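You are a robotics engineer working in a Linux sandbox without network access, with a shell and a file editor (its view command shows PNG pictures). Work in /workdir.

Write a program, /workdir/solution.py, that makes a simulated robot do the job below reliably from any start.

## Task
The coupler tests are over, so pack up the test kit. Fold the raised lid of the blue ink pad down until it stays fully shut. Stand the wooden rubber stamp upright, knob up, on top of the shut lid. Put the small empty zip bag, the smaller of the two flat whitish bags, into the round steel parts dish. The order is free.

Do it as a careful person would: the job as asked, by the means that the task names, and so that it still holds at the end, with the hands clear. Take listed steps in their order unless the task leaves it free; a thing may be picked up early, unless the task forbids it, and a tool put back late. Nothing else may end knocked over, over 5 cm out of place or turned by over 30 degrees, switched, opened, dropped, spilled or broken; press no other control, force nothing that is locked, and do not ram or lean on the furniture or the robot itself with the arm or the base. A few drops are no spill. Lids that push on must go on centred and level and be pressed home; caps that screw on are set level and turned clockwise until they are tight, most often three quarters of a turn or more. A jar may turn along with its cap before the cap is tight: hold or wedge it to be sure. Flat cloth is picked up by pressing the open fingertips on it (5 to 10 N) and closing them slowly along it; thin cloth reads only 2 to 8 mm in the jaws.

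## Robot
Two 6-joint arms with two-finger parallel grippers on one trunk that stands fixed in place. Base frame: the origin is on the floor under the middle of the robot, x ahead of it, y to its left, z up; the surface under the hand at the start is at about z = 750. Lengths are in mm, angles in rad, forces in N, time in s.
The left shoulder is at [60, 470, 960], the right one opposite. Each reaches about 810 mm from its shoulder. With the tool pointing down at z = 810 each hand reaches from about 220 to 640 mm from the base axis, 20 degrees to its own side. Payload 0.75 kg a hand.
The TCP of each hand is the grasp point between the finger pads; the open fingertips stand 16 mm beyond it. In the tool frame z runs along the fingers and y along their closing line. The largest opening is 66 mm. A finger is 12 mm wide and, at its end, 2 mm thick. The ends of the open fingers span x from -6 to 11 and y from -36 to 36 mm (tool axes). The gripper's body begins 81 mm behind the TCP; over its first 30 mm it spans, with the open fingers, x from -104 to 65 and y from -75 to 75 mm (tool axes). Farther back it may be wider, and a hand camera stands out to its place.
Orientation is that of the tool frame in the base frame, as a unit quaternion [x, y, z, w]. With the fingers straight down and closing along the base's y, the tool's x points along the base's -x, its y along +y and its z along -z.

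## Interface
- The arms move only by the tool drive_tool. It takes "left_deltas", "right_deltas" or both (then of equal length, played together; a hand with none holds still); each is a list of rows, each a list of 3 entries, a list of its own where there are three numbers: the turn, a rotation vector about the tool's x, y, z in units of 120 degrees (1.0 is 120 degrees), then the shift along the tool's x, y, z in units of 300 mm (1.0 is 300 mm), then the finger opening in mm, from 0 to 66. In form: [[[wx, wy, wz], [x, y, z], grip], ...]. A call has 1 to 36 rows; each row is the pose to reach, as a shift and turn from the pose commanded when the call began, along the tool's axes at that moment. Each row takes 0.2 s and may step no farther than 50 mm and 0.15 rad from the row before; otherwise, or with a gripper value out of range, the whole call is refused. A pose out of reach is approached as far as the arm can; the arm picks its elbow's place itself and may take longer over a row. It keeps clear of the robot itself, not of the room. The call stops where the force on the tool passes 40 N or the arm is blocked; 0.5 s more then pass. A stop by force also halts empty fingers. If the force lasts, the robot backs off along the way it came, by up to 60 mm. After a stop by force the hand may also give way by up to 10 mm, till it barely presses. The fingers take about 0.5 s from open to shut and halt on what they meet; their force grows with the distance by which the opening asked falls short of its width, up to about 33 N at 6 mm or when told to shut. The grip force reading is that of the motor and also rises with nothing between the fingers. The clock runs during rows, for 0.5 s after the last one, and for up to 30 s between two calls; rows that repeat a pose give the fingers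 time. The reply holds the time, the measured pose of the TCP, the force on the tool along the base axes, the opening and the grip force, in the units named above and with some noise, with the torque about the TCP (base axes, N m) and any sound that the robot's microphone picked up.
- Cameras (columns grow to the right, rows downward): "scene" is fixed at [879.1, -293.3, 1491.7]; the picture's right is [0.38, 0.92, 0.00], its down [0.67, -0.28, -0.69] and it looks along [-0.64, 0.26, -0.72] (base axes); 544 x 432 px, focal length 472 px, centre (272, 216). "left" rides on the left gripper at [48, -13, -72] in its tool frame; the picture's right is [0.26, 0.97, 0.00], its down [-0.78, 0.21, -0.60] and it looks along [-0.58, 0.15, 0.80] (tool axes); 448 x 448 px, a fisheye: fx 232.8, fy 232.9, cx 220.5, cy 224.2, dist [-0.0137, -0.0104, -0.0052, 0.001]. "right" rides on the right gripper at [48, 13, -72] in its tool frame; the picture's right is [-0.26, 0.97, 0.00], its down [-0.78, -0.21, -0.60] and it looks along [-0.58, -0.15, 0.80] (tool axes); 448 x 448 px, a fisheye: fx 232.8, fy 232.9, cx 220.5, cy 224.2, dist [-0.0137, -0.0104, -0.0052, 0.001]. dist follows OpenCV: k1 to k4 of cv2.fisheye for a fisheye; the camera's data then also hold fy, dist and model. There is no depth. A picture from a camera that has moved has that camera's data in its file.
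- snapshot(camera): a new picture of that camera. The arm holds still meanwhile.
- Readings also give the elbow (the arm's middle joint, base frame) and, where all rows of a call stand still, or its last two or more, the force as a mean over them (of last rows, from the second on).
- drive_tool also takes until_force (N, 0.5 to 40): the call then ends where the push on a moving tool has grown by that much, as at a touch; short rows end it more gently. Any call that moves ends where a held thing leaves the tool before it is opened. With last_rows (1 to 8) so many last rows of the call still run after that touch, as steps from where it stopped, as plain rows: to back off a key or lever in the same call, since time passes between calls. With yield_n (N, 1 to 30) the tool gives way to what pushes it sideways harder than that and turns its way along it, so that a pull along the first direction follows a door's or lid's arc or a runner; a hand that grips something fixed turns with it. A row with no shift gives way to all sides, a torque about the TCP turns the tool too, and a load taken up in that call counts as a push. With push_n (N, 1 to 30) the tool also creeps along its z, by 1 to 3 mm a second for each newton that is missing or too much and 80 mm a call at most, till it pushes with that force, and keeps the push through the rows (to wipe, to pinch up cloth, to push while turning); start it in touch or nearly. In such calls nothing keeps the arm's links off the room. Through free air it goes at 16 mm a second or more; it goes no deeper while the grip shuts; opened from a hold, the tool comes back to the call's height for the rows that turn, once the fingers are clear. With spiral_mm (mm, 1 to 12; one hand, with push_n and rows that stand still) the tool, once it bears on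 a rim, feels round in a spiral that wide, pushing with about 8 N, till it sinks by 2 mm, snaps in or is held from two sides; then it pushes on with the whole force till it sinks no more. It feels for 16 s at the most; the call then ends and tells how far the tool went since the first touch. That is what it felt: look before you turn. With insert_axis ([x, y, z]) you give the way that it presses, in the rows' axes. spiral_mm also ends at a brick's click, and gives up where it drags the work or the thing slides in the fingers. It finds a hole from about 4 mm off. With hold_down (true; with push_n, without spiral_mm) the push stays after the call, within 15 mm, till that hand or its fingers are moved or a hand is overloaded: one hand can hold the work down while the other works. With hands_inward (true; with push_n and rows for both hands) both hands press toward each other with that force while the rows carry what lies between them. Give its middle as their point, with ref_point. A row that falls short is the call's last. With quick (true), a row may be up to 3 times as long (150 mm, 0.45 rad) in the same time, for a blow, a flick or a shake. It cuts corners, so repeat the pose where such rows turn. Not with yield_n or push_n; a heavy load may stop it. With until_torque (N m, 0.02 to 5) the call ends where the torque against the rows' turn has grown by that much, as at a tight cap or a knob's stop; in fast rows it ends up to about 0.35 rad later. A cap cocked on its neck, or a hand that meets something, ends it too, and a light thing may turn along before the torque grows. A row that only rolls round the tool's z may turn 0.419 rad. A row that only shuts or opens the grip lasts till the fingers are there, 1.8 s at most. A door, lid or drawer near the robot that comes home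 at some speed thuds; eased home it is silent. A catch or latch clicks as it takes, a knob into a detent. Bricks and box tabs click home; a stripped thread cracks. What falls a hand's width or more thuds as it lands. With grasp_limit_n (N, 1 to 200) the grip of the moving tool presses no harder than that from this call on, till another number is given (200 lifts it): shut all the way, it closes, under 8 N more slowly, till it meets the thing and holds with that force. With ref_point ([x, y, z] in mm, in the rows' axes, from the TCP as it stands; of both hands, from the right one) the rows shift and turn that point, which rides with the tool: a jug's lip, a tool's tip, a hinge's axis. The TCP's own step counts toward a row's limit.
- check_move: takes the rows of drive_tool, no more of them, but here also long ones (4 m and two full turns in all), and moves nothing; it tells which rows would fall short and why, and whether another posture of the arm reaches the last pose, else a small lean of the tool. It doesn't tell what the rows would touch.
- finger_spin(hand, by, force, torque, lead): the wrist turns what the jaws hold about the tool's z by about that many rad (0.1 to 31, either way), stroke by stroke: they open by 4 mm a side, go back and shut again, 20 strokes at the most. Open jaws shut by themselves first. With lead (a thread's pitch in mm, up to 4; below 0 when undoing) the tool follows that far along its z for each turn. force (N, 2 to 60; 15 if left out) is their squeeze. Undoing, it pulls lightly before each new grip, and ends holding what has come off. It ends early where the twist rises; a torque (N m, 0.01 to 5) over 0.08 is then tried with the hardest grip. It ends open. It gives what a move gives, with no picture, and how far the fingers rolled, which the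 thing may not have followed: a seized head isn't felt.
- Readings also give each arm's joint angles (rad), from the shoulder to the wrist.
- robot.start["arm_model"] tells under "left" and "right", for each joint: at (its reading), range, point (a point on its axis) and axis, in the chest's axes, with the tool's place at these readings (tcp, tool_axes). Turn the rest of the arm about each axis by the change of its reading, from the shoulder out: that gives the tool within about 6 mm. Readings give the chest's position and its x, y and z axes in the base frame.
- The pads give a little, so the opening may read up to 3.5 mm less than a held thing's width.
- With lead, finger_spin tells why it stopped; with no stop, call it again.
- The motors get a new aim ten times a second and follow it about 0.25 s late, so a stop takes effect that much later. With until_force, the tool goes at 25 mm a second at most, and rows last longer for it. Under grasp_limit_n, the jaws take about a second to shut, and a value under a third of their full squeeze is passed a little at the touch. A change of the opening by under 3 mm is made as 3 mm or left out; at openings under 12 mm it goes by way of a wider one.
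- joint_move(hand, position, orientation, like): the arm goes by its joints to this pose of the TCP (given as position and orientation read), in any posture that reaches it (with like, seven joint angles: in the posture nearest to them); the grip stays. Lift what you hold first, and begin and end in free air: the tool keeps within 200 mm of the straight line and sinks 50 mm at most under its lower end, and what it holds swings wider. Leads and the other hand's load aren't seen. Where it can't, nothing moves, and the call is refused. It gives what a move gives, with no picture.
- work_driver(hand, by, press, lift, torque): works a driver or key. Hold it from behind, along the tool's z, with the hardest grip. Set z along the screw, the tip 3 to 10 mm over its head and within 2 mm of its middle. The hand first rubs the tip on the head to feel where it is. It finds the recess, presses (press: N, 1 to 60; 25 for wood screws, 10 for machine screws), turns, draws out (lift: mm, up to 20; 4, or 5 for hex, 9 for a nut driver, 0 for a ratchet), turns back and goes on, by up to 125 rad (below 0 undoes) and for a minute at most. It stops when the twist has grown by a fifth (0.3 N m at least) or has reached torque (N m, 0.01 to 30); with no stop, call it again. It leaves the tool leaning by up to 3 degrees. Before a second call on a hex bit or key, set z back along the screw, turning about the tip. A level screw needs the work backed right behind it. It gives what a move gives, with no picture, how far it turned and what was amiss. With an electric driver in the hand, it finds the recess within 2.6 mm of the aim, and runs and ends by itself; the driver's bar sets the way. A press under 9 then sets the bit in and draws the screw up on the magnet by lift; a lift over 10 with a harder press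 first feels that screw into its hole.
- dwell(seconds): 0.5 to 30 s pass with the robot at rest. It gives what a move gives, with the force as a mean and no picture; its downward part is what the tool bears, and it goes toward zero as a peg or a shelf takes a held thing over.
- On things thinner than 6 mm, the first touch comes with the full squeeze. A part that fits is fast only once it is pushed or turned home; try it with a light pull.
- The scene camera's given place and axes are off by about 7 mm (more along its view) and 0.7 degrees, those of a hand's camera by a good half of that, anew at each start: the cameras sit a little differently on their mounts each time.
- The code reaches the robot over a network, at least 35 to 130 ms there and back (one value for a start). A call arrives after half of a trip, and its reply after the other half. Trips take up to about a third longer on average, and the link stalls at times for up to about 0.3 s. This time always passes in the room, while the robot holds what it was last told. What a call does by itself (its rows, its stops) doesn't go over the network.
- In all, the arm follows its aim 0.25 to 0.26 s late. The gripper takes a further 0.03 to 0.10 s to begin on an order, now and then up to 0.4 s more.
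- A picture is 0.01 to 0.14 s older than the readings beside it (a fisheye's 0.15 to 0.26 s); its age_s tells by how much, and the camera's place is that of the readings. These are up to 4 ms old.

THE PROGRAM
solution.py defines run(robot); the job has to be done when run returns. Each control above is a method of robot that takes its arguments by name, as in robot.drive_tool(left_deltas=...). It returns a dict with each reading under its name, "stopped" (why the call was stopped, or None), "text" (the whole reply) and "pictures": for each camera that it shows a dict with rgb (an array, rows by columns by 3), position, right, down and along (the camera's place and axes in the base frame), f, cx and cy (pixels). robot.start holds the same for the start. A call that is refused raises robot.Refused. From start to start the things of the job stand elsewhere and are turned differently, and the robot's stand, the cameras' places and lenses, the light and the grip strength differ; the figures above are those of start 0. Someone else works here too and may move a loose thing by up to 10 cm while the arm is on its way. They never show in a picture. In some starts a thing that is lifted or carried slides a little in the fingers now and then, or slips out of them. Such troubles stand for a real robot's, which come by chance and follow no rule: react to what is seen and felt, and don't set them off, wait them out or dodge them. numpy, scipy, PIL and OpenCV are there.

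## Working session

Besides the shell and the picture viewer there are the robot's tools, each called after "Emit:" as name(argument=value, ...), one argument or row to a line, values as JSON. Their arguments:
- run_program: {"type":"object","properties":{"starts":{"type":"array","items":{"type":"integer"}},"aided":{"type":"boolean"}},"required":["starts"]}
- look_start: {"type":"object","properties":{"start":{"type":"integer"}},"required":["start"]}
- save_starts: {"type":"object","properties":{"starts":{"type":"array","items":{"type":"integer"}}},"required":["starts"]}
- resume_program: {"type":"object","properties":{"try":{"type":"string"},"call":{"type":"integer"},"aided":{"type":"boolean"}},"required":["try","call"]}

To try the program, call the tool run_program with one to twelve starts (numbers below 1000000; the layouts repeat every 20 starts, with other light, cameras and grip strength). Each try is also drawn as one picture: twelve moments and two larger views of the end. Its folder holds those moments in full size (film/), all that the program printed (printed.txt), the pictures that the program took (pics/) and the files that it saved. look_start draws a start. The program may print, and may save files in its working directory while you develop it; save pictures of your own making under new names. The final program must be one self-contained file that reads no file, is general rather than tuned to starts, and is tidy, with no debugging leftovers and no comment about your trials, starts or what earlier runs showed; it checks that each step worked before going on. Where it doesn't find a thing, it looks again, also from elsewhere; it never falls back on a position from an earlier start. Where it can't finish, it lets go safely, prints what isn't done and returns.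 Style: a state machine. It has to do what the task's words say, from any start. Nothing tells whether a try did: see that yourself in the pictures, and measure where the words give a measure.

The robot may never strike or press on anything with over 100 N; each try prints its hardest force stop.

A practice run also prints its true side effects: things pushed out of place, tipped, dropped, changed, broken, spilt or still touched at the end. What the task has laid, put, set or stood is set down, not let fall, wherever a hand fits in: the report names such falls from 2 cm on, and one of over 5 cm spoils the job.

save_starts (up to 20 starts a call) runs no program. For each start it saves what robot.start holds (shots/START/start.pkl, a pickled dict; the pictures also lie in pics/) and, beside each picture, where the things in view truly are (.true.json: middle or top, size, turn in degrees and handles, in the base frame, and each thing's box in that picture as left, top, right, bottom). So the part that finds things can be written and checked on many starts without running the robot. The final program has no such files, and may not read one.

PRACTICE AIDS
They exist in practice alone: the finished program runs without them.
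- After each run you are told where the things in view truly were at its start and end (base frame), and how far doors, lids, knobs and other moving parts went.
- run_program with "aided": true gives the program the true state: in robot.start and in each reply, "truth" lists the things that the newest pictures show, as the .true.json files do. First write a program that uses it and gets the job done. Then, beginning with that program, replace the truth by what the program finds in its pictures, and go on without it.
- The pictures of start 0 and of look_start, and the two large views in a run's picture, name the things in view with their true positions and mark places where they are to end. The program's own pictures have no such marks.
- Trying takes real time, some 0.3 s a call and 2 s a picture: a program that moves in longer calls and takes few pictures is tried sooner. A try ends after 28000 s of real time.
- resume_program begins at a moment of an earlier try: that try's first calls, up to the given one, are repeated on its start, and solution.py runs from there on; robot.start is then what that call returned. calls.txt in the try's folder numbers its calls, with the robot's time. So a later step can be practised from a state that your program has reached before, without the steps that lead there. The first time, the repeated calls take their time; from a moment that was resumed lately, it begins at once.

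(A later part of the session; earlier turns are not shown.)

Emit:
run_program(
  starts=[110,111,112,113,114,115,116,117,118,119],
)

```text
start 110: the program ran to its end; ended at 192 s after 110 calls; force stops 0; side effects: none; picture: runs/035_start110/film.png
truly, at the start (base frame, mm): ink pad lid middle [385.0, 66.0, 790.0], turned to 110.5 degrees (shut 0.0, open 178.0); rubber stamp middle [403.0, -176.0, 788.0], turned 167.0 degrees; ink pad middle [350.0, 109.0, 757.0], turned -141.0 degrees; zip bag middle [613.0, -202.0, 754.0], its own corners [[586.0, -179.0, 753.0], [594.0, -231.0, 754.0], [639.0, -224.0, 754.0], [632.0, -173.0, 753.0]], 100% lying open; dish top [299.0, -397.0, 764.0], turned 24.0 degrees; tweezers middle [503.0, 134.0, 757.0], turned -58.0 degrees; tweezers leg middle [505.0, 139.0, 757.0], turned to -0.0 degrees (shut 0.0, open 5.0); scratched height gauge middle [545.0, -81.0, 759.0], turned 180.0 degrees; black height gauge middle [529.0, -139.0, 763.0], turned -154.0 degrees; grey height gauge middle [586.0, -74.0, 760.0], turned -53.0 degrees; studded height gauge middle [566.0, -116.0, 759.0], turned -82.0 degrees; steel parts dish middle [299.0, -397.0, 771.0], turned 24.0 degrees; blister pack middle [643.0, 19.0, 756.0], turned -96.0 degrees; brown height gauge middle [620.0, -71.0, 761.0], turned 0.0 degrees; coupler sprue middle [632.0, -106.0, 756.0], turned -65.0 degrees; eared box sprue middle [668.0, -70.0, 754.0], turned -93.0 degrees
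truly, at the end (base frame, mm): ink pad lid middle [352.0, 111.0, 766.0], turned to -0.0 degrees (shut 0.0, open 178.0); rubber stamp middle [352.0, 112.0, 806.0], turned -169.0 degrees; ink pad middle [352.0, 111.0, 757.0], turned -141.0 degrees; zip bag middle [302.0, -398.0, 769.0], its own corners [[286.0, -383.0, 766.0], [278.0, -410.0, 767.0], [313.0, -417.0, 772.0], [321.0, -376.0, 767.0]], 60% lying open; dish top [299.0, -397.0, 764.0], turned 24.0 degrees; steel parts dish middle [299.0, -397.0, 771.0], turned 24.0 degrees; small screwdriver middle [540.0, 455.0, 754.0], turned 28.0 degrees; model shunter middle [510.0, -635.0, 794.0], turned -90.0 degrees; leaflet bag middle [580.0, -370.0, 753.0], its own corners [[540.0, -329.0, 753.0], [536.0, -406.0, 753.0], [619.0, -412.0, 753.0], [624.0, -334.0, 753.0]], 100% lying open; cross screwdriver middle [620.0, 310.0, 765.0], turned -4.0 degrees; speed knob middle [621.0, -662.0, 818.0], turned to 0.0 degrees (shut 0.0, open 270.0); art brush middle [630.0, 380.0, 755.0], turned 7.0 degrees
truly, parts that move: ink pad lid turns from 0 (shut) to 178 (open) degrees: 110.5 at the start, -0 to 110.5 on the way, -0 at the end; tweezers leg turns from 0 (shut) to 5 (open) degrees: -0 at the start, -0 to -0 on the way, -0 at the end; speed knob turns from 0 (shut) to 270 (open) degrees: 0 at the start, 0 to 0 on the way, 0 at the end; keyboard space key slides from 0 (shut) to 4 (open) mm: -0 at the start, -0 to -0 on the way, -0 at the end; keyboard forward arrow key slides from 0 (shut) to 4 (open) mm: -0 at the start, -0 to -0 on the way, -0 at the end; keyboard down arrow key slides from 0 (shut) to 4 (open) mm: -0 at the start, -0 to -0 on the way, -0 at the end
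Done.

start 111: the program ran to its end; ended at 189 s after 107 calls; force stops 0; side effects: none; picture: runs/035_start111/film.png
truly, at the start (base frame, mm): ink pad lid middle [338.0, 148.0, 790.0], turned to 110.5 degrees (shut 0.0, open 178.0); rubber stamp middle [327.0, -197.0, 788.0], turned -109.0 degrees; ink pad middle [344.0, 93.0, 757.0], turned 6.0 degrees; zip bag middle [663.0, -252.0, 754.0], its own corners [[636.0, -229.0, 753.0], [644.0, -281.0, 754.0], [689.0, -274.0, 754.0], [682.0, -223.0, 753.0]], 100% lying open; dish top [345.0, -467.0, 764.0], turned 136.0 degrees; sprue offcut middle [348.0, -453.0, 765.0], turned 171.0 degrees; steel parts dish middle [345.0, -467.0, 771.0], turned 136.0 degrees; black height gauge middle [579.0, -189.0, 763.0], turned -154.0 degrees; sprue offcut middle [344.0, -483.0, 765.0], turned 156.0 degrees; scratched height gauge middle [595.0, -131.0, 759.0], turned 180.0 degrees; studded height gauge middle [616.0, -166.0, 759.0], turned -82.0 degrees; tweezers middle [553.0, 84.0, 757.0], turned -58.0 degrees; tweezers leg middle [555.0, 89.0, 757.0], turned to -0.0 degrees (shut 0.0, open 5.0); grey height gauge middle [636.0, -124.0, 760.0], turned -53.0 degrees; coupler box middle [633.0, -96.0, 754.0], turned -132.0 degrees; brown height gauge middle [670.0, -121.0, 761.0], turned 0.0 degrees
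truly, at the end (base frame, mm): ink pad lid middle [345.0, 93.0, 766.0], turned to -0.0 degrees (shut 0.0, open 178.0); rubber stamp middle [345.0, 93.0, 806.0], turned -92.0 degrees; ink pad middle [345.0, 93.0, 757.0], turned 6.0 degrees; zip bag middle [346.0, -463.0, 770.0], its own corners [[330.0, -443.0, 770.0], [320.0, -475.0, 767.0], [362.0, -484.0, 765.0], [368.0, -444.0, 768.0]], 64% lying open; dish top [345.0, -467.0, 764.0], turned 136.0 degrees; steel parts dish middle [345.0, -467.0, 771.0], turned 136.0 degrees; small screwdriver middle [590.0, 405.0, 754.0], turned 28.0 degrees; model shunter middle [560.0, -685.0, 794.0], turned -90.0 degrees; leaflet bag middle [630.0, -420.0, 753.0], its own corners [[590.0, -379.0, 753.0], [586.0, -456.0, 753.0], [669.0, -462.0, 753.0], [674.0, -384.0, 753.0]], 100% lying open
truly, parts that move: ink pad lid turns from 0 (shut) to 178 (open) degrees: 110.5 at the start, -0 to 110.5 on the way, -0 at the end; tweezers leg turns from 0 (shut) to 5 (open) degrees: -0 at the start, -0 to -0 on the way, -0 at the end; keyboard forward arrow key slides from 0 (shut) to 4 (open) mm: -0 at the start, -0 to -0 on the way, -0 at the end; open wagon axle turns from 0 (shut) to 360 (open) degrees: -0 at the start, -0 to -0 on the way, -0 at the end; keyboard down arrow key slides from 0 (shut) to 4 (open) mm: -0 at the start, -0 to -0 on the way, -0 at the end
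Done.

start 112: the program ran to its end; ended at 183 s after 113 calls; force stops 0; side effects: none; picture: runs/035_start112/film.png
truly, at the start (base frame, mm): ink pad lid middle [323.0, 67.0, 790.0], turned to 110.5 degrees (shut 0.0, open 178.0); rubber stamp middle [399.0, -16.0, 788.0], turned 45.0 degrees; ink pad middle [269.0, 56.0, 757.0], turned -78.0 degrees; zip bag middle [613.0, -102.0, 754.0], its own corners [[586.0, -79.0, 753.0], [594.0, -131.0, 754.0], [639.0, -124.0, 754.0], [632.0, -73.0, 753.0]], 100% lying open; dish top [340.0, -270.0, 764.0], turned -156.0 degrees; sprue offcut middle [328.0, -262.0, 765.0], turned -121.0 degrees; sprue offcut middle [354.0, -277.0, 765.0], turned -136.0 degrees; steel parts dish middle [340.0, -270.0, 771.0], turned -156.0 degrees; leaflet bag middle [580.0, -270.0, 753.0], its own corners [[541.0, -229.0, 753.0], [536.0, -306.0, 753.0], [619.0, -312.0, 753.0], [624.0, -234.0, 753.0]], 100% lying open; black height gauge middle [529.0, -39.0, 763.0], turned -154.0 degrees; studded height gauge middle [566.0, -16.0, 759.0], turned -82.0 degrees; scratched height gauge middle [545.0, 19.0, 759.0], turned 180.0 degrees; tweezers middle [503.0, 234.0, 757.0], turned -58.0 degrees; tweezers leg middle [505.0, 239.0, 757.0], turned to -0.0 degrees (shut 0.0, open 5.0); model shunter middle [510.0, -535.0, 794.0], turned -90.0 degrees; grey height gauge middle [586.0, 26.0, 760.0], turned -53.0 degrees
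truly, at the end (base frame, mm): ink pad lid middle [269.0, 52.0, 766.0], turned to -0.0 degrees (shut 0.0, open 178.0); rubber stamp middle [270.0, 52.0, 806.0], turned 61.0 degrees; ink pad middle [269.0, 52.0, 757.0], turned -79.0 degrees; zip bag middle [335.0, -271.0, 771.0], its own corners [[317.0, -255.0, 765.0], [320.0, -296.0, 774.0], [356.0, -279.0, 764.0], [354.0, -250.0, 774.0]], 55% lying open; dish top [340.0, -270.0, 764.0], turned -156.0 degrees; steel parts dish middle [340.0, -270.0, 771.0], turned -156.0 degrees; sprue offcut middle [328.0, -262.0, 765.0], turned -121.0 degrees; model shunter middle [510.0, -535.0, 794.0], turned -90.0 degrees; small screwdriver middle [540.0, 555.0, 754.0], turned 28.0 degrees; tweezers middle [503.0, 234.0, 757.0], turned -58.0 degrees; speed knob middle [621.0, -562.0, 818.0], turned to 0.0 degrees (shut 0.0, open 270.0); tweezers leg middle [505.0, 239.0, 757.0], turned to -0.0 degrees (shut 0.0, open 5.0); open wagon middle [510.0, -720.0, 785.0], turned -90.0 degrees; cross screwdriver middle [620.0, 410.0, 765.0], turned -4.0 degrees; leaflet bag middle [580.0, -270.0, 753.0], its own corners [[541.0, -229.0, 753.0], [536.0, -306.0, 753.0], [619.0, -312.0, 753.0], [624.0, -234.0, 753.0]], 100% lying open; art brush middle [630.0, 480.0, 755.0], turned 7.0 degrees
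truly, parts that move: ink pad lid turns from 0 (shut) to 178 (open) degrees: 110.5 at the start, -0 to 110.5 on the way, -0 at the end; tweezers leg turns from 0 (shut) to 5 (open) degrees: -0 at the start, -0 to -0 on the way, -0 at the end; speed knob turns from 0 (shut) to 270 (open) degrees: 0 at the start, 0 to 0 on the way, 0 at the end; keyboard menu key slides from 0 (shut) to 4 (open) mm: -0 at the start, -0 to -0 on the way, -0 at the end; keyboard second ctrl key slides from 0 (shut) to 4 (open) mm: -0 at the start, -0 to -0 on the way, -0 at the end; keyboard space key slides from 0 (shut) to 4 (open) mm: -0 at the start, -0 to -0 on the way, -0 at the end; keyboard fn key slides from 0 (shut) to 4 (open) mm: -0 at the start, -0 to -0 on the way, -0 at the end; keyboard second alt key slides from 0 (shut) to 4 (open) mm: -0 at the start, -0 to -0 on the way, -0 at the end
Done.

start 113: the program ran to its end; ended at 207 s after 111 calls; force stops 0; side effects: none; picture: runs/035_start113/film.png
truly, at the start (base frame, mm): ink pad lid middle [319.0, 158.0, 790.0], turned to 110.5 degrees (shut 0.0, open 178.0); rubber stamp middle [397.0, -80.0, 788.0], turned 149.0 degrees; ink pad middle [294.0, 109.0, 757.0], turned -27.0 degrees; zip bag middle [663.0, -152.0, 754.0], its own corners [[636.0, -129.0, 753.0], [644.0, -181.0, 754.0], [689.0, -174.0, 754.0], [682.0, -123.0, 753.0]], 100% lying open; dish top [369.0, -242.0, 764.0], turned -117.0 degrees; sprue offcut middle [355.0, -244.0, 765.0], turned -82.0 degrees; steel parts dish middle [369.0, -242.0, 771.0], turned -117.0 degrees; sprue offcut middle [384.0, -239.0, 765.0], turned -97.0 degrees; tweezers middle [553.0, 184.0, 757.0], turned -58.0 degrees; tweezers leg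 middle [555.0, 189.0, 757.0], turned to -0.0 degrees (shut 0.0, open 5.0); black height gauge middle [579.0, -89.0, 763.0], turned -154.0 degrees; scratched height gauge middle [595.0, -31.0, 759.0], turned 180.0 degrees; whisker coupler middle [615.0, -9.0, 760.0], turned 95.0 degrees; studded height gauge middle [616.0, -66.0, 759.0], turned -82.0 degrees; whisker coupler middle [618.0, -26.0, 755.0], turned 114.0 degrees; coupler box middle [633.0, 4.0, 754.0], turned -132.0 degrees
truly, at the end (base frame, mm): ink pad lid middle [294.0, 108.0, 766.0], turned to -0.0 degrees (shut 0.0, open 178.0); rubber stamp middle [293.0, 110.0, 806.0], turned 167.0 degrees; ink pad middle [294.0, 108.0, 757.0], turned -27.0 degrees; zip bag middle [368.0, -239.0, 771.0], its own corners [[348.0, -225.0, 764.0], [351.0, -262.0, 779.0], [385.0, -253.0, 764.0], [388.0, -218.0, 773.0]], 55% lying open; dish top [369.0, -242.0, 764.0], turned -117.0 degrees; sprue offcut middle [355.0, -244.0, 765.0], turned -82.0 degrees; steel parts dish middle [369.0, -242.0, 771.0], turned -117.0 degrees; model shunter middle [560.0, -585.0, 794.0], turned -90.0 degrees; tweezers middle [553.0, 184.0, 757.0], turned -58.0 degrees
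truly, parts that move: ink pad lid turns from 0 (shut) to 178 (open) degrees: 110.5 at the start, -0 to 110.5 on the way, -0 at the end; tweezers leg turns from 0 (shut) to 5 (open) degrees: -0 at the start, -0 to -0 on the way, -0 at the end; model shunter axle turns from 0 (shut) to 360 (open) degrees: 0 at the start, 0 to 0 on the way, 0 at the end
Done.

start 114: the program ran to its end; ended at 192 s after 107 calls; force stops 0; side effects: none; picture: runs/035_start114/film.png
truly, at the start (base frame, mm): ink pad lid middle [270.0, 21.0, 790.0], turned to 110.5 degrees (shut 0.0, open 178.0); rubber stamp middle [377.0, -58.0, 788.0], turned -30.0 degrees; ink pad middle [289.0, 73.0, 757.0], turned 160.0 degrees; zip bag middle [613.0, -102.0, 754.0], its own corners [[586.0, -79.0, 753.0], [594.0, -131.0, 754.0], [639.0, -124.0, 754.0], [632.0, -72.0, 753.0]], 100% lying open; dish top [285.0, -202.0, 764.0], turned 58.0 degrees; sprue offcut middle [270.0, -204.0, 765.0], turned 78.0 degrees; sprue offcut middle [299.0, -202.0, 765.0], turned 93.0 degrees; steel parts dish middle [285.0, -202.0, 771.0], turned 58.0 degrees; tweezers middle [503.0, 234.0, 757.0], turned -58.0 degrees; tweezers leg middle [505.0, 239.0, 757.0], turned to -0.0 degrees (shut 0.0, open 5.0); scratched height gauge middle [545.0, 19.0, 759.0], turned 180.0 degrees; black height gauge middle [529.0, -38.0, 763.0], turned -154.0 degrees; grey height gauge middle [586.0, 26.0, 760.0], turned -53.0 degrees; studded height gauge middle [566.0, -16.0, 759.0], turned -82.0 degrees; brown height gauge middle [620.0, 30.0, 761.0], turned 0.0 degrees; blister pack middle [643.0, 119.0, 756.0], turned -96.0 degrees
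truly, at the end (base frame, mm): ink pad lid middle [289.0, 73.0, 766.0], turned to -0.0 degrees (shut 0.0, open 178.0); rubber stamp middle [288.0, 75.0, 806.0], turned -18.0 degrees; ink pad middle [288.0, 73.0, 757.0], turned 159.0 degrees; zip bag middle [280.0, -197.0, 772.0], its own corners [[260.0, -184.0, 765.0], [269.0, -223.0, 782.0], [298.0, -204.0, 764.0], [293.0, -172.0, 776.0]], 55% lying open; dish top [285.0, -202.0, 764.0], turned 58.0 degrees; model shunter middle [510.0, -535.0, 794.0], turned -90.0 degrees; sprue offcut middle [270.0, -204.0, 765.0], turned 78.0 degrees; sprue offcut middle [300.0, -201.0, 765.0], turned 92.0 degrees; steel parts dish middle [285.0, -202.0, 771.0], turned 58.0 degrees; tweezers middle [503.0, 234.0, 757.0], turned -58.0 degrees; speed knob middle [621.0, -562.0, 818.0], turned to 0.0 degrees (shut 0.0, open 270.0); open wagon middle [510.0, -720.0, 785.0], turned -90.0 degrees; tweezers leg middle [505.0, 239.0, 757.0], turned to -0.0 degrees (shut 0.0, open 5.0); direction slider middle [601.0, -640.0, 815.0], slid to 18.0 (shut 0.0, open 18.0); cross screwdriver middle [620.0, 410.0, 765.0], turned -4.0 degrees; leaflet bag middle [580.0, -270.0, 753.0], its own corners [[541.0, -228.0, 753.0], [536.0, -306.0, 753.0], [619.0, -312.0, 753.0], [624.0, -234.0, 753.0]], 100% lying open
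truly, parts that move: ink pad lid turns from 0 (shut) to 178 (open) degrees: 110.5 at the start, 0 to 110.5 on the way, -0 at the end; tweezers leg turns from 0 (shut) to 5 (open) degrees: -0 at the start, -0 to -0 on the way, -0 at the end; speed knob turns from 0 (shut) to 270 (open) degrees: 0 at the start, 0 to 0 on the way, 0 at the end; direction slider slides from 0 (shut) to 18 (open) mm: 18 at the start, 18 to 18 on the way, 18 at the end
Done.

start 115: the program ran to its end; ended at 183 s after 105 calls; force stops 0; side effects: none; picture: runs/035_start115/film.png
truly, at the start (base frame, mm): ink pad lid middle [270.0, 29.0, 790.0], turned to 110.5 degrees (shut 0.0, open 178.0); rubber stamp middle [262.0, -6.0, 788.0], turned 88.0 degrees; ink pad middle [273.0, 84.0, 757.0], turned 177.0 degrees; zip bag middle [563.0, -152.0, 754.0], its own corners [[536.0, -129.0, 753.0], [544.0, -181.0, 754.0], [589.0, -174.0, 754.0], [582.0, -123.0, 753.0]], 100% lying open; dish top [272.0, -278.0, 764.0], turned -167.0 degrees; sprue offcut middle [261.0, -268.0, 765.0], turned -132.0 degrees; black height gauge middle [479.0, -89.0, 763.0], turned -154.0 degrees; steel parts dish middle [272.0, -278.0, 771.0], turned -167.0 degrees; sprue offcut middle [284.0, -287.0, 765.0], turned -147.0 degrees; tweezers middle [453.0, 184.0, 757.0], turned -58.0 degrees; tweezers leg middle [455.0, 189.0, 757.0], turned to -0.0 degrees (shut 0.0, open 5.0); trip pin coupler middle [502.0, -83.0, 756.0], turned 93.0 degrees; scratched height gauge middle [495.0, -31.0, 759.0], turned 180.0 degrees; studded height gauge middle [516.0, -66.0, 759.0], turned -82.0 degrees; whisker coupler middle [518.0, -26.0, 755.0], turned 114.0 degrees; whisker coupler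 middle [515.0, -9.0, 760.0], turned 95.0 degrees
truly, at the end (base frame, mm): ink pad lid middle [273.0, 85.0, 766.0], turned to -0.0 degrees (shut 0.0, open 178.0); rubber stamp middle [272.0, 87.0, 806.0], turned 95.0 degrees; ink pad middle [273.0, 85.0, 757.0], turned 176.0 degrees; zip bag middle [266.0, -279.0, 772.0], its own corners [[246.0, -262.0, 765.0], [256.0, -308.0, 774.0], [282.0, -281.0, 764.0], [281.0, -258.0, 780.0]], 58% lying open; dish top [272.0, -278.0, 764.0], turned -167.0 degrees; model shunter middle [460.0, -585.0, 794.0], turned -90.0 degrees; sprue offcut middle [284.0, -287.0, 765.0], turned -147.0 degrees; steel parts dish middle [272.0, -278.0, 771.0], turned -167.0 degrees; sprue offcut middle [261.0, -268.0, 765.0], turned -132.0 degrees; speed knob middle [571.0, -612.0, 818.0], turned to 0.0 degrees (shut 0.0, open 270.0); leaflet bag middle [530.0, -320.0, 753.0], its own corners [[490.0, -279.0, 753.0], [486.0, -356.0, 753.0], [569.0, -362.0, 753.0], [574.0, -284.0, 753.0]], 100% lying open; cross screwdriver middle [570.0, 360.0, 765.0], turned -4.0 degrees; tweezers middle [453.0, 184.0, 757.0], turned -58.0 degrees; art brush middle [580.0, 430.0, 755.0], turned 7.0 degrees; tweezers leg middle [455.0, 189.0, 757.0], turned to -0.0 degrees (shut 0.0, open 5.0); open wagon middle [460.0, -770.0, 785.0], turned -90.0 degrees
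truly, parts that move: ink pad lid turns from 0 (shut) to 178 (open) degrees: 110.5 at the start, -0 to 110.5 on the way, -0 at the end; tweezers leg turns from 0 (shut) to 5 (open) degrees: -0 at the start, -0 to -0 on the way, -0 at the end; speed knob turns from 0 (shut) to 270 (open) degrees: 0 at the start, 0 to 0 on the way, 0 at the end; keyboard second alt key slides from 0 (shut) to 4 (open) mm: -0 at the start, -0 to -0 on the way, -0 at the end; keyboard space key slides from 0 (shut) to 4 (open) mm: -0 at the start, -0 to -0 on the way, -0 at the end
Done.

start 116: the program ran to its end; ended at 202 s after 114 calls; force stops 0; side effects: none; picture: runs/035_start116/film.png
truly, at the start (base frame, mm): ink pad lid middle [381.0, 50.0, 790.0], turned to 110.5 degrees (shut 0.0, open 178.0); rubber stamp middle [358.0, -90.0, 788.0], turned -101.0 degrees; ink pad middle [360.0, 101.0, 757.0], turned -158.0 degrees; zip bag middle [663.0, -152.0, 754.0], its own corners [[636.0, -129.0, 753.0], [644.0, -181.0, 754.0], [689.0, -174.0, 754.0], [682.0, -123.0, 753.0]], 100% lying open; dish top [305.0, -301.0, 764.0], turned -18.0 degrees; sprue offcut middle [309.0, -315.0, 765.0], turned 17.0 degrees; steel parts dish middle [305.0, -301.0, 771.0], turned -18.0 degrees; sprue offcut middle [299.0, -287.0, 765.0], turned 2.0 degrees; leaflet bag middle [630.0, -320.0, 753.0], its own corners [[590.0, -279.0, 753.0], [586.0, -356.0, 753.0], [669.0, -362.0, 753.0], [674.0, -284.0, 753.0]], 100% lying open; black height gauge middle [579.0, -89.0, 763.0], turned -154.0 degrees; studded height gauge middle [616.0, -66.0, 759.0], turned -82.0 degrees; tweezers middle [553.0, 184.0, 757.0], turned -58.0 degrees; scratched height gauge middle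 [595.0, -31.0, 759.0], turned 180.0 degrees; tweezers leg middle [555.0, 189.0, 757.0], turned to -0.0 degrees (shut 0.0, open 5.0); model shunter middle [560.0, -585.0, 794.0], turned -90.0 degrees; keyboard back arrow key middle [769.0, -299.0, 773.0], slid to -0.0 (shut 0.0, open 4.0)
truly, at the end (base frame, mm): ink pad lid middle [360.0, 101.0, 766.0], turned to -0.0 degrees (shut 0.0, open 178.0); rubber stamp middle [360.0, 103.0, 806.0], turned -89.0 degrees; ink pad middle [360.0, 101.0, 757.0], turned -158.0 degrees; zip bag middle [304.0, -305.0, 769.0], its own corners [[285.0, -287.0, 765.0], [294.0, -334.0, 766.0], [327.0, -311.0, 764.0], [316.0, -281.0, 771.0]], 68% lying open; dish top [305.0, -301.0, 764.0], turned -18.0 degrees; steel parts dish middle [305.0, -301.0, 771.0], turned -18.0 degrees; sprue offcut middle [299.0, -286.0, 765.0], turned 4.0 degrees; model shunter middle [560.0, -585.0, 794.0], turned -90.0 degrees
truly, parts that move: ink pad lid turns from 0 (shut) to 178 (open) degrees: 110.5 at the start, -0 to 110.5 on the way, -0 at the end; tweezers leg turns from 0 (shut) to 5 (open) degrees: -0 at the start, -0 to -0 on the way, -0 at the end; keyboard back arrow key slides from 0 (shut) to 4 (open) mm: -0 at the start, -0 to -0 on the way, -0 at the end; model shunter axle turns from 0 (shut) to 360 (open) degrees: 0 at the start, 0 to 0 on the way, 0 at the end; model shunter axle turns from 0 (shut) to 360 (open) degrees: 0 at the start, 0 to 0 on the way, 0 at the end; model shunter axle turns from 0 (shut) to 360 (open) degrees: 0 at the start, 0 to 0 on the way, 0 at the end
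Done.

start 117: the program ran to its end; ended at 201 s after 109 calls; force stops 0; side effects: none; picture: runs/035_start117/film.png
truly, at the start (base frame, mm): ink pad lid middle [379.0, 48.0, 790.0], turned to 110.5 degrees (shut 0.0, open 178.0); rubber stamp middle [433.0, -118.0, 788.0], turned -68.0 degrees; ink pad middle [434.0, 52.0, 757.0], turned 94.0 degrees; zip bag middle [663.0, -152.0, 754.0], its own corners [[636.0, -129.0, 753.0], [644.0, -181.0, 754.0], [689.0, -174.0, 754.0], [682.0, -122.0, 753.0]], 100% lying open; dish top [311.0, -325.0, 764.0], turned -31.0 degrees; sprue offcut middle [309.0, -310.0, 765.0], turned -11.0 degrees; steel parts dish middle [311.0, -325.0, 771.0], turned -31.0 degrees; sprue offcut middle [312.0, -339.0, 765.0], turned 4.0 degrees; tweezers middle [553.0, 184.0, 757.0], turned -58.0 degrees; tweezers leg middle [555.0, 189.0, 757.0], turned to -0.0 degrees (shut 0.0, open 5.0); black height gauge middle [579.0, -88.0, 763.0], turned -154.0 degrees; leaflet bag middle [630.0, -320.0, 753.0], its own corners [[591.0, -278.0, 753.0], [586.0, -356.0, 753.0], [669.0, -362.0, 753.0], [674.0, -284.0, 753.0]], 100% lying open; studded height gauge middle [616.0, -66.0, 759.0], turned -82.0 degrees; scratched height gauge middle [595.0, -31.0, 759.0], turned 180.0 degrees; grey height gauge middle [636.0, -24.0, 760.0], turned -53.0 degrees; brown height gauge middle [670.0, -20.0, 761.0], turned 0.0 degrees
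truly, at the end (base frame, mm): ink pad lid middle [437.0, 49.0, 766.0], turned to -0.0 degrees (shut 0.0, open 178.0); rubber stamp middle [439.0, 48.0, 806.0], turned -60.0 degrees; ink pad middle [437.0, 49.0, 757.0], turned 94.0 degrees; zip bag middle [312.0, -323.0, 770.0], its own corners [[296.0, -306.0, 764.0], [299.0, -350.0, 772.0], [335.0, -334.0, 764.0], [325.0, -298.0, 771.0]], 65% lying open; dish top [311.0, -325.0, 764.0], turned -31.0 degrees; steel parts dish middle [311.0, -325.0, 771.0], turned -31.0 degrees; sprue offcut middle [308.0, -305.0, 765.0], turned 10.0 degrees; model shunter middle [560.0, -585.0, 794.0], turned -90.0 degrees; tweezers middle [553.0, 184.0, 757.0], turned -58.0 degrees
truly, parts that move: ink pad lid turns from 0 (shut) to 178 (open) degrees: 110.5 at the start, -0 to 110.5 on the way, -0 at the end; tweezers leg turns from 0 (shut) to 5 (open) degrees: -0 at the start, -0 to -0 on the way, -0 at the end; model shunter axle turns from 0 (shut) to 360 (open) degrees: 0 at the start, 0 to 0 on the way, 0 at the end; model shunter axle turns from 0 (shut) to 360 (open) degrees: 0 at the start, 0 to 0 on the way, 0 at the end; model shunter axle turns from 0 (shut) to 360 (open) degrees: 0 at the start, 0 to 0 on the way, 0 at the end
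Done.

start 118: the program ran to its end; ended at 188 s after 109 calls; force stops 0; side effects: none; picture: runs/035_start118/film.png
truly, at the start (base frame, mm): ink pad lid middle [302.0, 159.0, 790.0], turned to 110.5 degrees (shut 0.0, open 178.0); rubber stamp middle [289.0, -55.0, 788.0], turned -60.0 degrees; ink pad middle [274.0, 111.0, 757.0], turned -30.0 degrees; zip bag middle [613.0, -102.0, 754.0], its own corners [[586.0, -79.0, 753.0], [594.0, -131.0, 754.0], [639.0, -124.0, 754.0], [632.0, -73.0, 753.0]], 100% lying open; dish top [283.0, -328.0, 764.0], turned 16.0 degrees; tweezers middle [503.0, 234.0, 757.0], turned -58.0 degrees; tweezers leg middle [505.0, 239.0, 757.0], turned to -0.0 degrees (shut 0.0, open 5.0); black height gauge middle [529.0, -39.0, 763.0], turned -154.0 degrees; steel parts dish middle [283.0, -328.0, 771.0], turned 16.0 degrees; scratched height gauge middle [545.0, 19.0, 759.0], turned 180.0 degrees; studded height gauge middle [566.0, -16.0, 759.0], turned -82.0 degrees; grey height gauge middle [586.0, 26.0, 760.0], turned -53.0 degrees; blister pack middle [643.0, 119.0, 756.0], turned -96.0 degrees; brown height gauge middle [620.0, 29.0, 761.0], turned 0.0 degrees; leaflet bag middle [580.0, -270.0, 753.0], its own corners [[541.0, -229.0, 753.0], [536.0, -306.0, 753.0], [619.0, -312.0, 753.0], [624.0, -234.0, 753.0]], 100% lying open; cross screwdriver middle [620.0, 410.0, 765.0], turned -4.0 degrees
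truly, at the end (base frame, mm): ink pad lid middle [275.0, 109.0, 766.0], turned to -0.0 degrees (shut 0.0, open 178.0); rubber stamp middle [275.0, 110.0, 806.0], turned -52.0 degrees; ink pad middle [275.0, 109.0, 757.0], turned -30.0 degrees; zip bag middle [279.0, -323.0, 771.0], its own corners [[274.0, -303.0, 765.0], [258.0, -345.0, 765.0], [296.0, -334.0, 764.0], [293.0, -303.0, 782.0]], 52% lying open; dish top [283.0, -328.0, 764.0], turned 16.0 degrees; sprue offcut middle [294.0, -339.0, 765.0], turned 52.0 degrees; steel parts dish middle [283.0, -328.0, 771.0], turned 16.0 degrees; sprue offcut middle [270.0, -319.0, 765.0], turned 36.0 degrees; model shunter middle [510.0, -535.0, 794.0], turned -90.0 degrees; tweezers middle [503.0, 234.0, 757.0], turned -58.0 degrees; speed knob middle [621.0, -562.0, 818.0], turned to 0.0 degrees (shut 0.0, open 270.0); tweezers leg middle [505.0, 239.0, 757.0], turned to -0.0 degrees (shut 0.0, open 5.0); open wagon middle [510.0, -720.0, 785.0], turned -90.0 degrees; cross screwdriver middle [620.0, 410.0, 765.0], turned -4.0 degrees; direction slider middle [601.0, -640.0, 815.0], slid to 18.0 (shut 0.0, open 18.0); leaflet bag middle [580.0, -270.0, 753.0], its own corners [[541.0, -229.0, 753.0], [536.0, -306.0, 753.0], [619.0, -312.0, 753.0], [624.0, -234.0, 753.0]], 100% lying open
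truly, parts that move: ink pad lid turns from 0 (shut) to 178 (open) degrees: 110.5 at the start, -0 to 110.5 on the way, -0 at the end; tweezers leg turns from 0 (shut) to 5 (open) degrees: -0 at the start, -0 to -0 on the way, -0 at the end; speed knob turns from 0 (shut) to 270 (open) degrees: 0 at the start, 0 to 0 on the way, 0 at the end; direction slider slides from 0 (shut) to 18 (open) mm: 18 at the start, 18 to 18 on the way, 18 at the end; keyboard second alt key slides from 0 (shut) to 4 (open) mm: -0 at the start, -0 to -0 on the way, -0 at the end; keyboard fn key slides from 0 (shut) to 4 (open) mm: -0 at the start, -0 to -0 on the way, -0 at the end; keyboard menu key slides from 0 (shut) to 4 (open) mm: -0 at the start, -0 to -0 on the way, -0 at the end; keyboard second ctrl key slides from 0 (shut) to 4 (open) mm: -0 at the start, -0 to -0 on the way, -0 at the end
Done.

start 119: the program ran to its end; ended at 183 s after 108 calls; force stops 0; side effects: none; picture: runs/035_start119/film.png
truly, at the start (base frame, mm): ink pad lid middle [371.0, 14.0, 790.0], turned to 110.5 degrees (shut 0.0, open 178.0); rubber stamp middle [329.0, -206.0, 788.0], turned -61.0 degrees; ink pad middle [407.0, 56.0, 757.0], turned 139.0 degrees; zip bag middle [663.0, -252.0, 754.0], its own corners [[636.0, -229.0, 753.0], [644.0, -281.0, 754.0], [689.0, -274.0, 754.0], [682.0, -222.0, 753.0]], 100% lying open; dish top [295.0, -406.0, 764.0], turned 161.0 degrees; sprue offcut middle [291.0, -392.0, 765.0], turned -164.0 degrees; steel parts dish middle [295.0, -406.0, 771.0], turned 161.0 degrees; sprue offcut middle [301.0, -421.0, 765.0], turned -179.0 degrees; black height gauge middle [579.0, -188.0, 763.0], turned -154.0 degrees;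 scratched height gauge middle [595.0, -131.0, 759.0], turned 180.0 degrees; studded height gauge middle [616.0, -166.0, 759.0], turned -82.0 degrees; tweezers middle [553.0, 84.0, 757.0], turned -58.0 degrees; tweezers leg middle [555.0, 89.0, 757.0], turned to -0.0 degrees (shut 0.0, open 5.0); grey height gauge middle [636.0, -124.0, 760.0], turned -53.0 degrees; coupler box middle [633.0, -96.0, 754.0], turned -132.0 degrees; brown height gauge middle [670.0, -120.0, 761.0], turned 0.0 degrees
truly, at the end (base frame, mm): ink pad lid middle [409.0, 59.0, 766.0], turned to -0.0 degrees (shut 0.0, open 178.0); rubber stamp middle [408.0, 59.0, 806.0], turned -47.0 degrees; ink pad middle [409.0, 59.0, 757.0], turned 138.0 degrees; zip bag middle [289.0, -408.0, 770.0], its own corners [[272.0, -388.0, 765.0], [271.0, -433.0, 766.0], [305.0, -419.0, 766.0], [311.0, -389.0, 771.0]], 64% lying open; dish top [295.0, -406.0, 764.0], turned 161.0 degrees; steel parts dish middle [295.0, -406.0, 771.0], turned 161.0 degrees; sprue offcut middle [290.0, -390.0, 765.0], turned -171.0 degrees; small screwdriver middle [590.0, 405.0, 754.0], turned 28.0 degrees; model shunter middle [560.0, -685.0, 794.0], turned -90.0 degrees; leaflet bag middle [630.0, -420.0, 753.0], its own corners [[591.0, -378.0, 753.0], [586.0, -456.0, 753.0], [669.0, -462.0, 753.0], [674.0, -384.0, 753.0]], 100% lying open
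truly, parts that move: ink pad lid turns from 0 (shut) to 178 (open) degrees: 110.5 at the start, -0 to 110.5 on the way, -0 at the end; tweezers leg turns from 0 (shut) to 5 (open) degrees: -0 at the start, -0 to -0 on the way, -0 at the end; model shunter axle turns from 0 (shut) to 360 (open) degrees: 0 at the start, 0 to 0 on the way, 0 at the end; model shunter axle turns from 0 (shut) to 360 (open) degrees: 0 at the start, 0 to 0 on the way, 0 at the end
Done.
```

```bash
cd /workdir && wc -l solution.py && python -m py_compile solution.py && echo compiled && grep -nE "open\(|pickle|truth|imwrite|np\.save|np\.load|DEBUG|import " solution.py | head -30; ls -la solution.py; ls runs | tail -12; grep -nE "#" solution.py | head -60
```

```text
1473 solution.py
compiled
9:import contextlib
10:import copy
11:import math
13:import cv2
14:import numpy as np
15:from scipy import ndimage
16:from scipy.optimize import least_squares
17:from scipy.spatial import cKDTree
18:from scipy.spatial.transform import Rotation
-rw-r--r-- 1 agent agent 70912 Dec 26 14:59 solution.py
033_start68
034_start68
035_start110
035_start111
035_start112
035_start113
035_start114
035_start115
035_start116
035_start117
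035_start118
035_start119
21:DESK, MAT = 750.0, 753.0  # heights of the desk and of the mat on it
58:# ---------------------------------------------------------------- pictures
60:FINGERTIP = 16.0  # beyond the TCP
288:# ---------------------------------------------------------------- things
661:# ---------------------------------------------------------------- arms
666:TRAVEL = DESK + 165  # the height at which an empty hand crosses the desk
667:BODY_FRONT = 200.0  # the robot's own stand ends at this x
668:FRICTION = 5.5, 8.0  # the range of the push that is read while the hand sinks freely
824:                    self.ease = min(self.ease + 10, 20)  # friction reads as less force with the elbow more bent
909:# ---------------------------------------------------------------- the job
911:SHUT = np.radians(7)  # a pressed lid that is seen under this angle is shut
912:MOVED = 15.0  # a thing that is seen farther than this from its last place has moved
974:    # ------------------------------------------------------------ helpers
1036:    # ------------------------------------------------------------ finding things and choosing work
1079:    # ------------------------------------------------------------ the lid
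1128:    # ------------------------------------------------------------ the stamp
1291:    # ------------------------------------------------------------ the bag
1395:    # ------------------------------------------------------------ setbacks and the end
```

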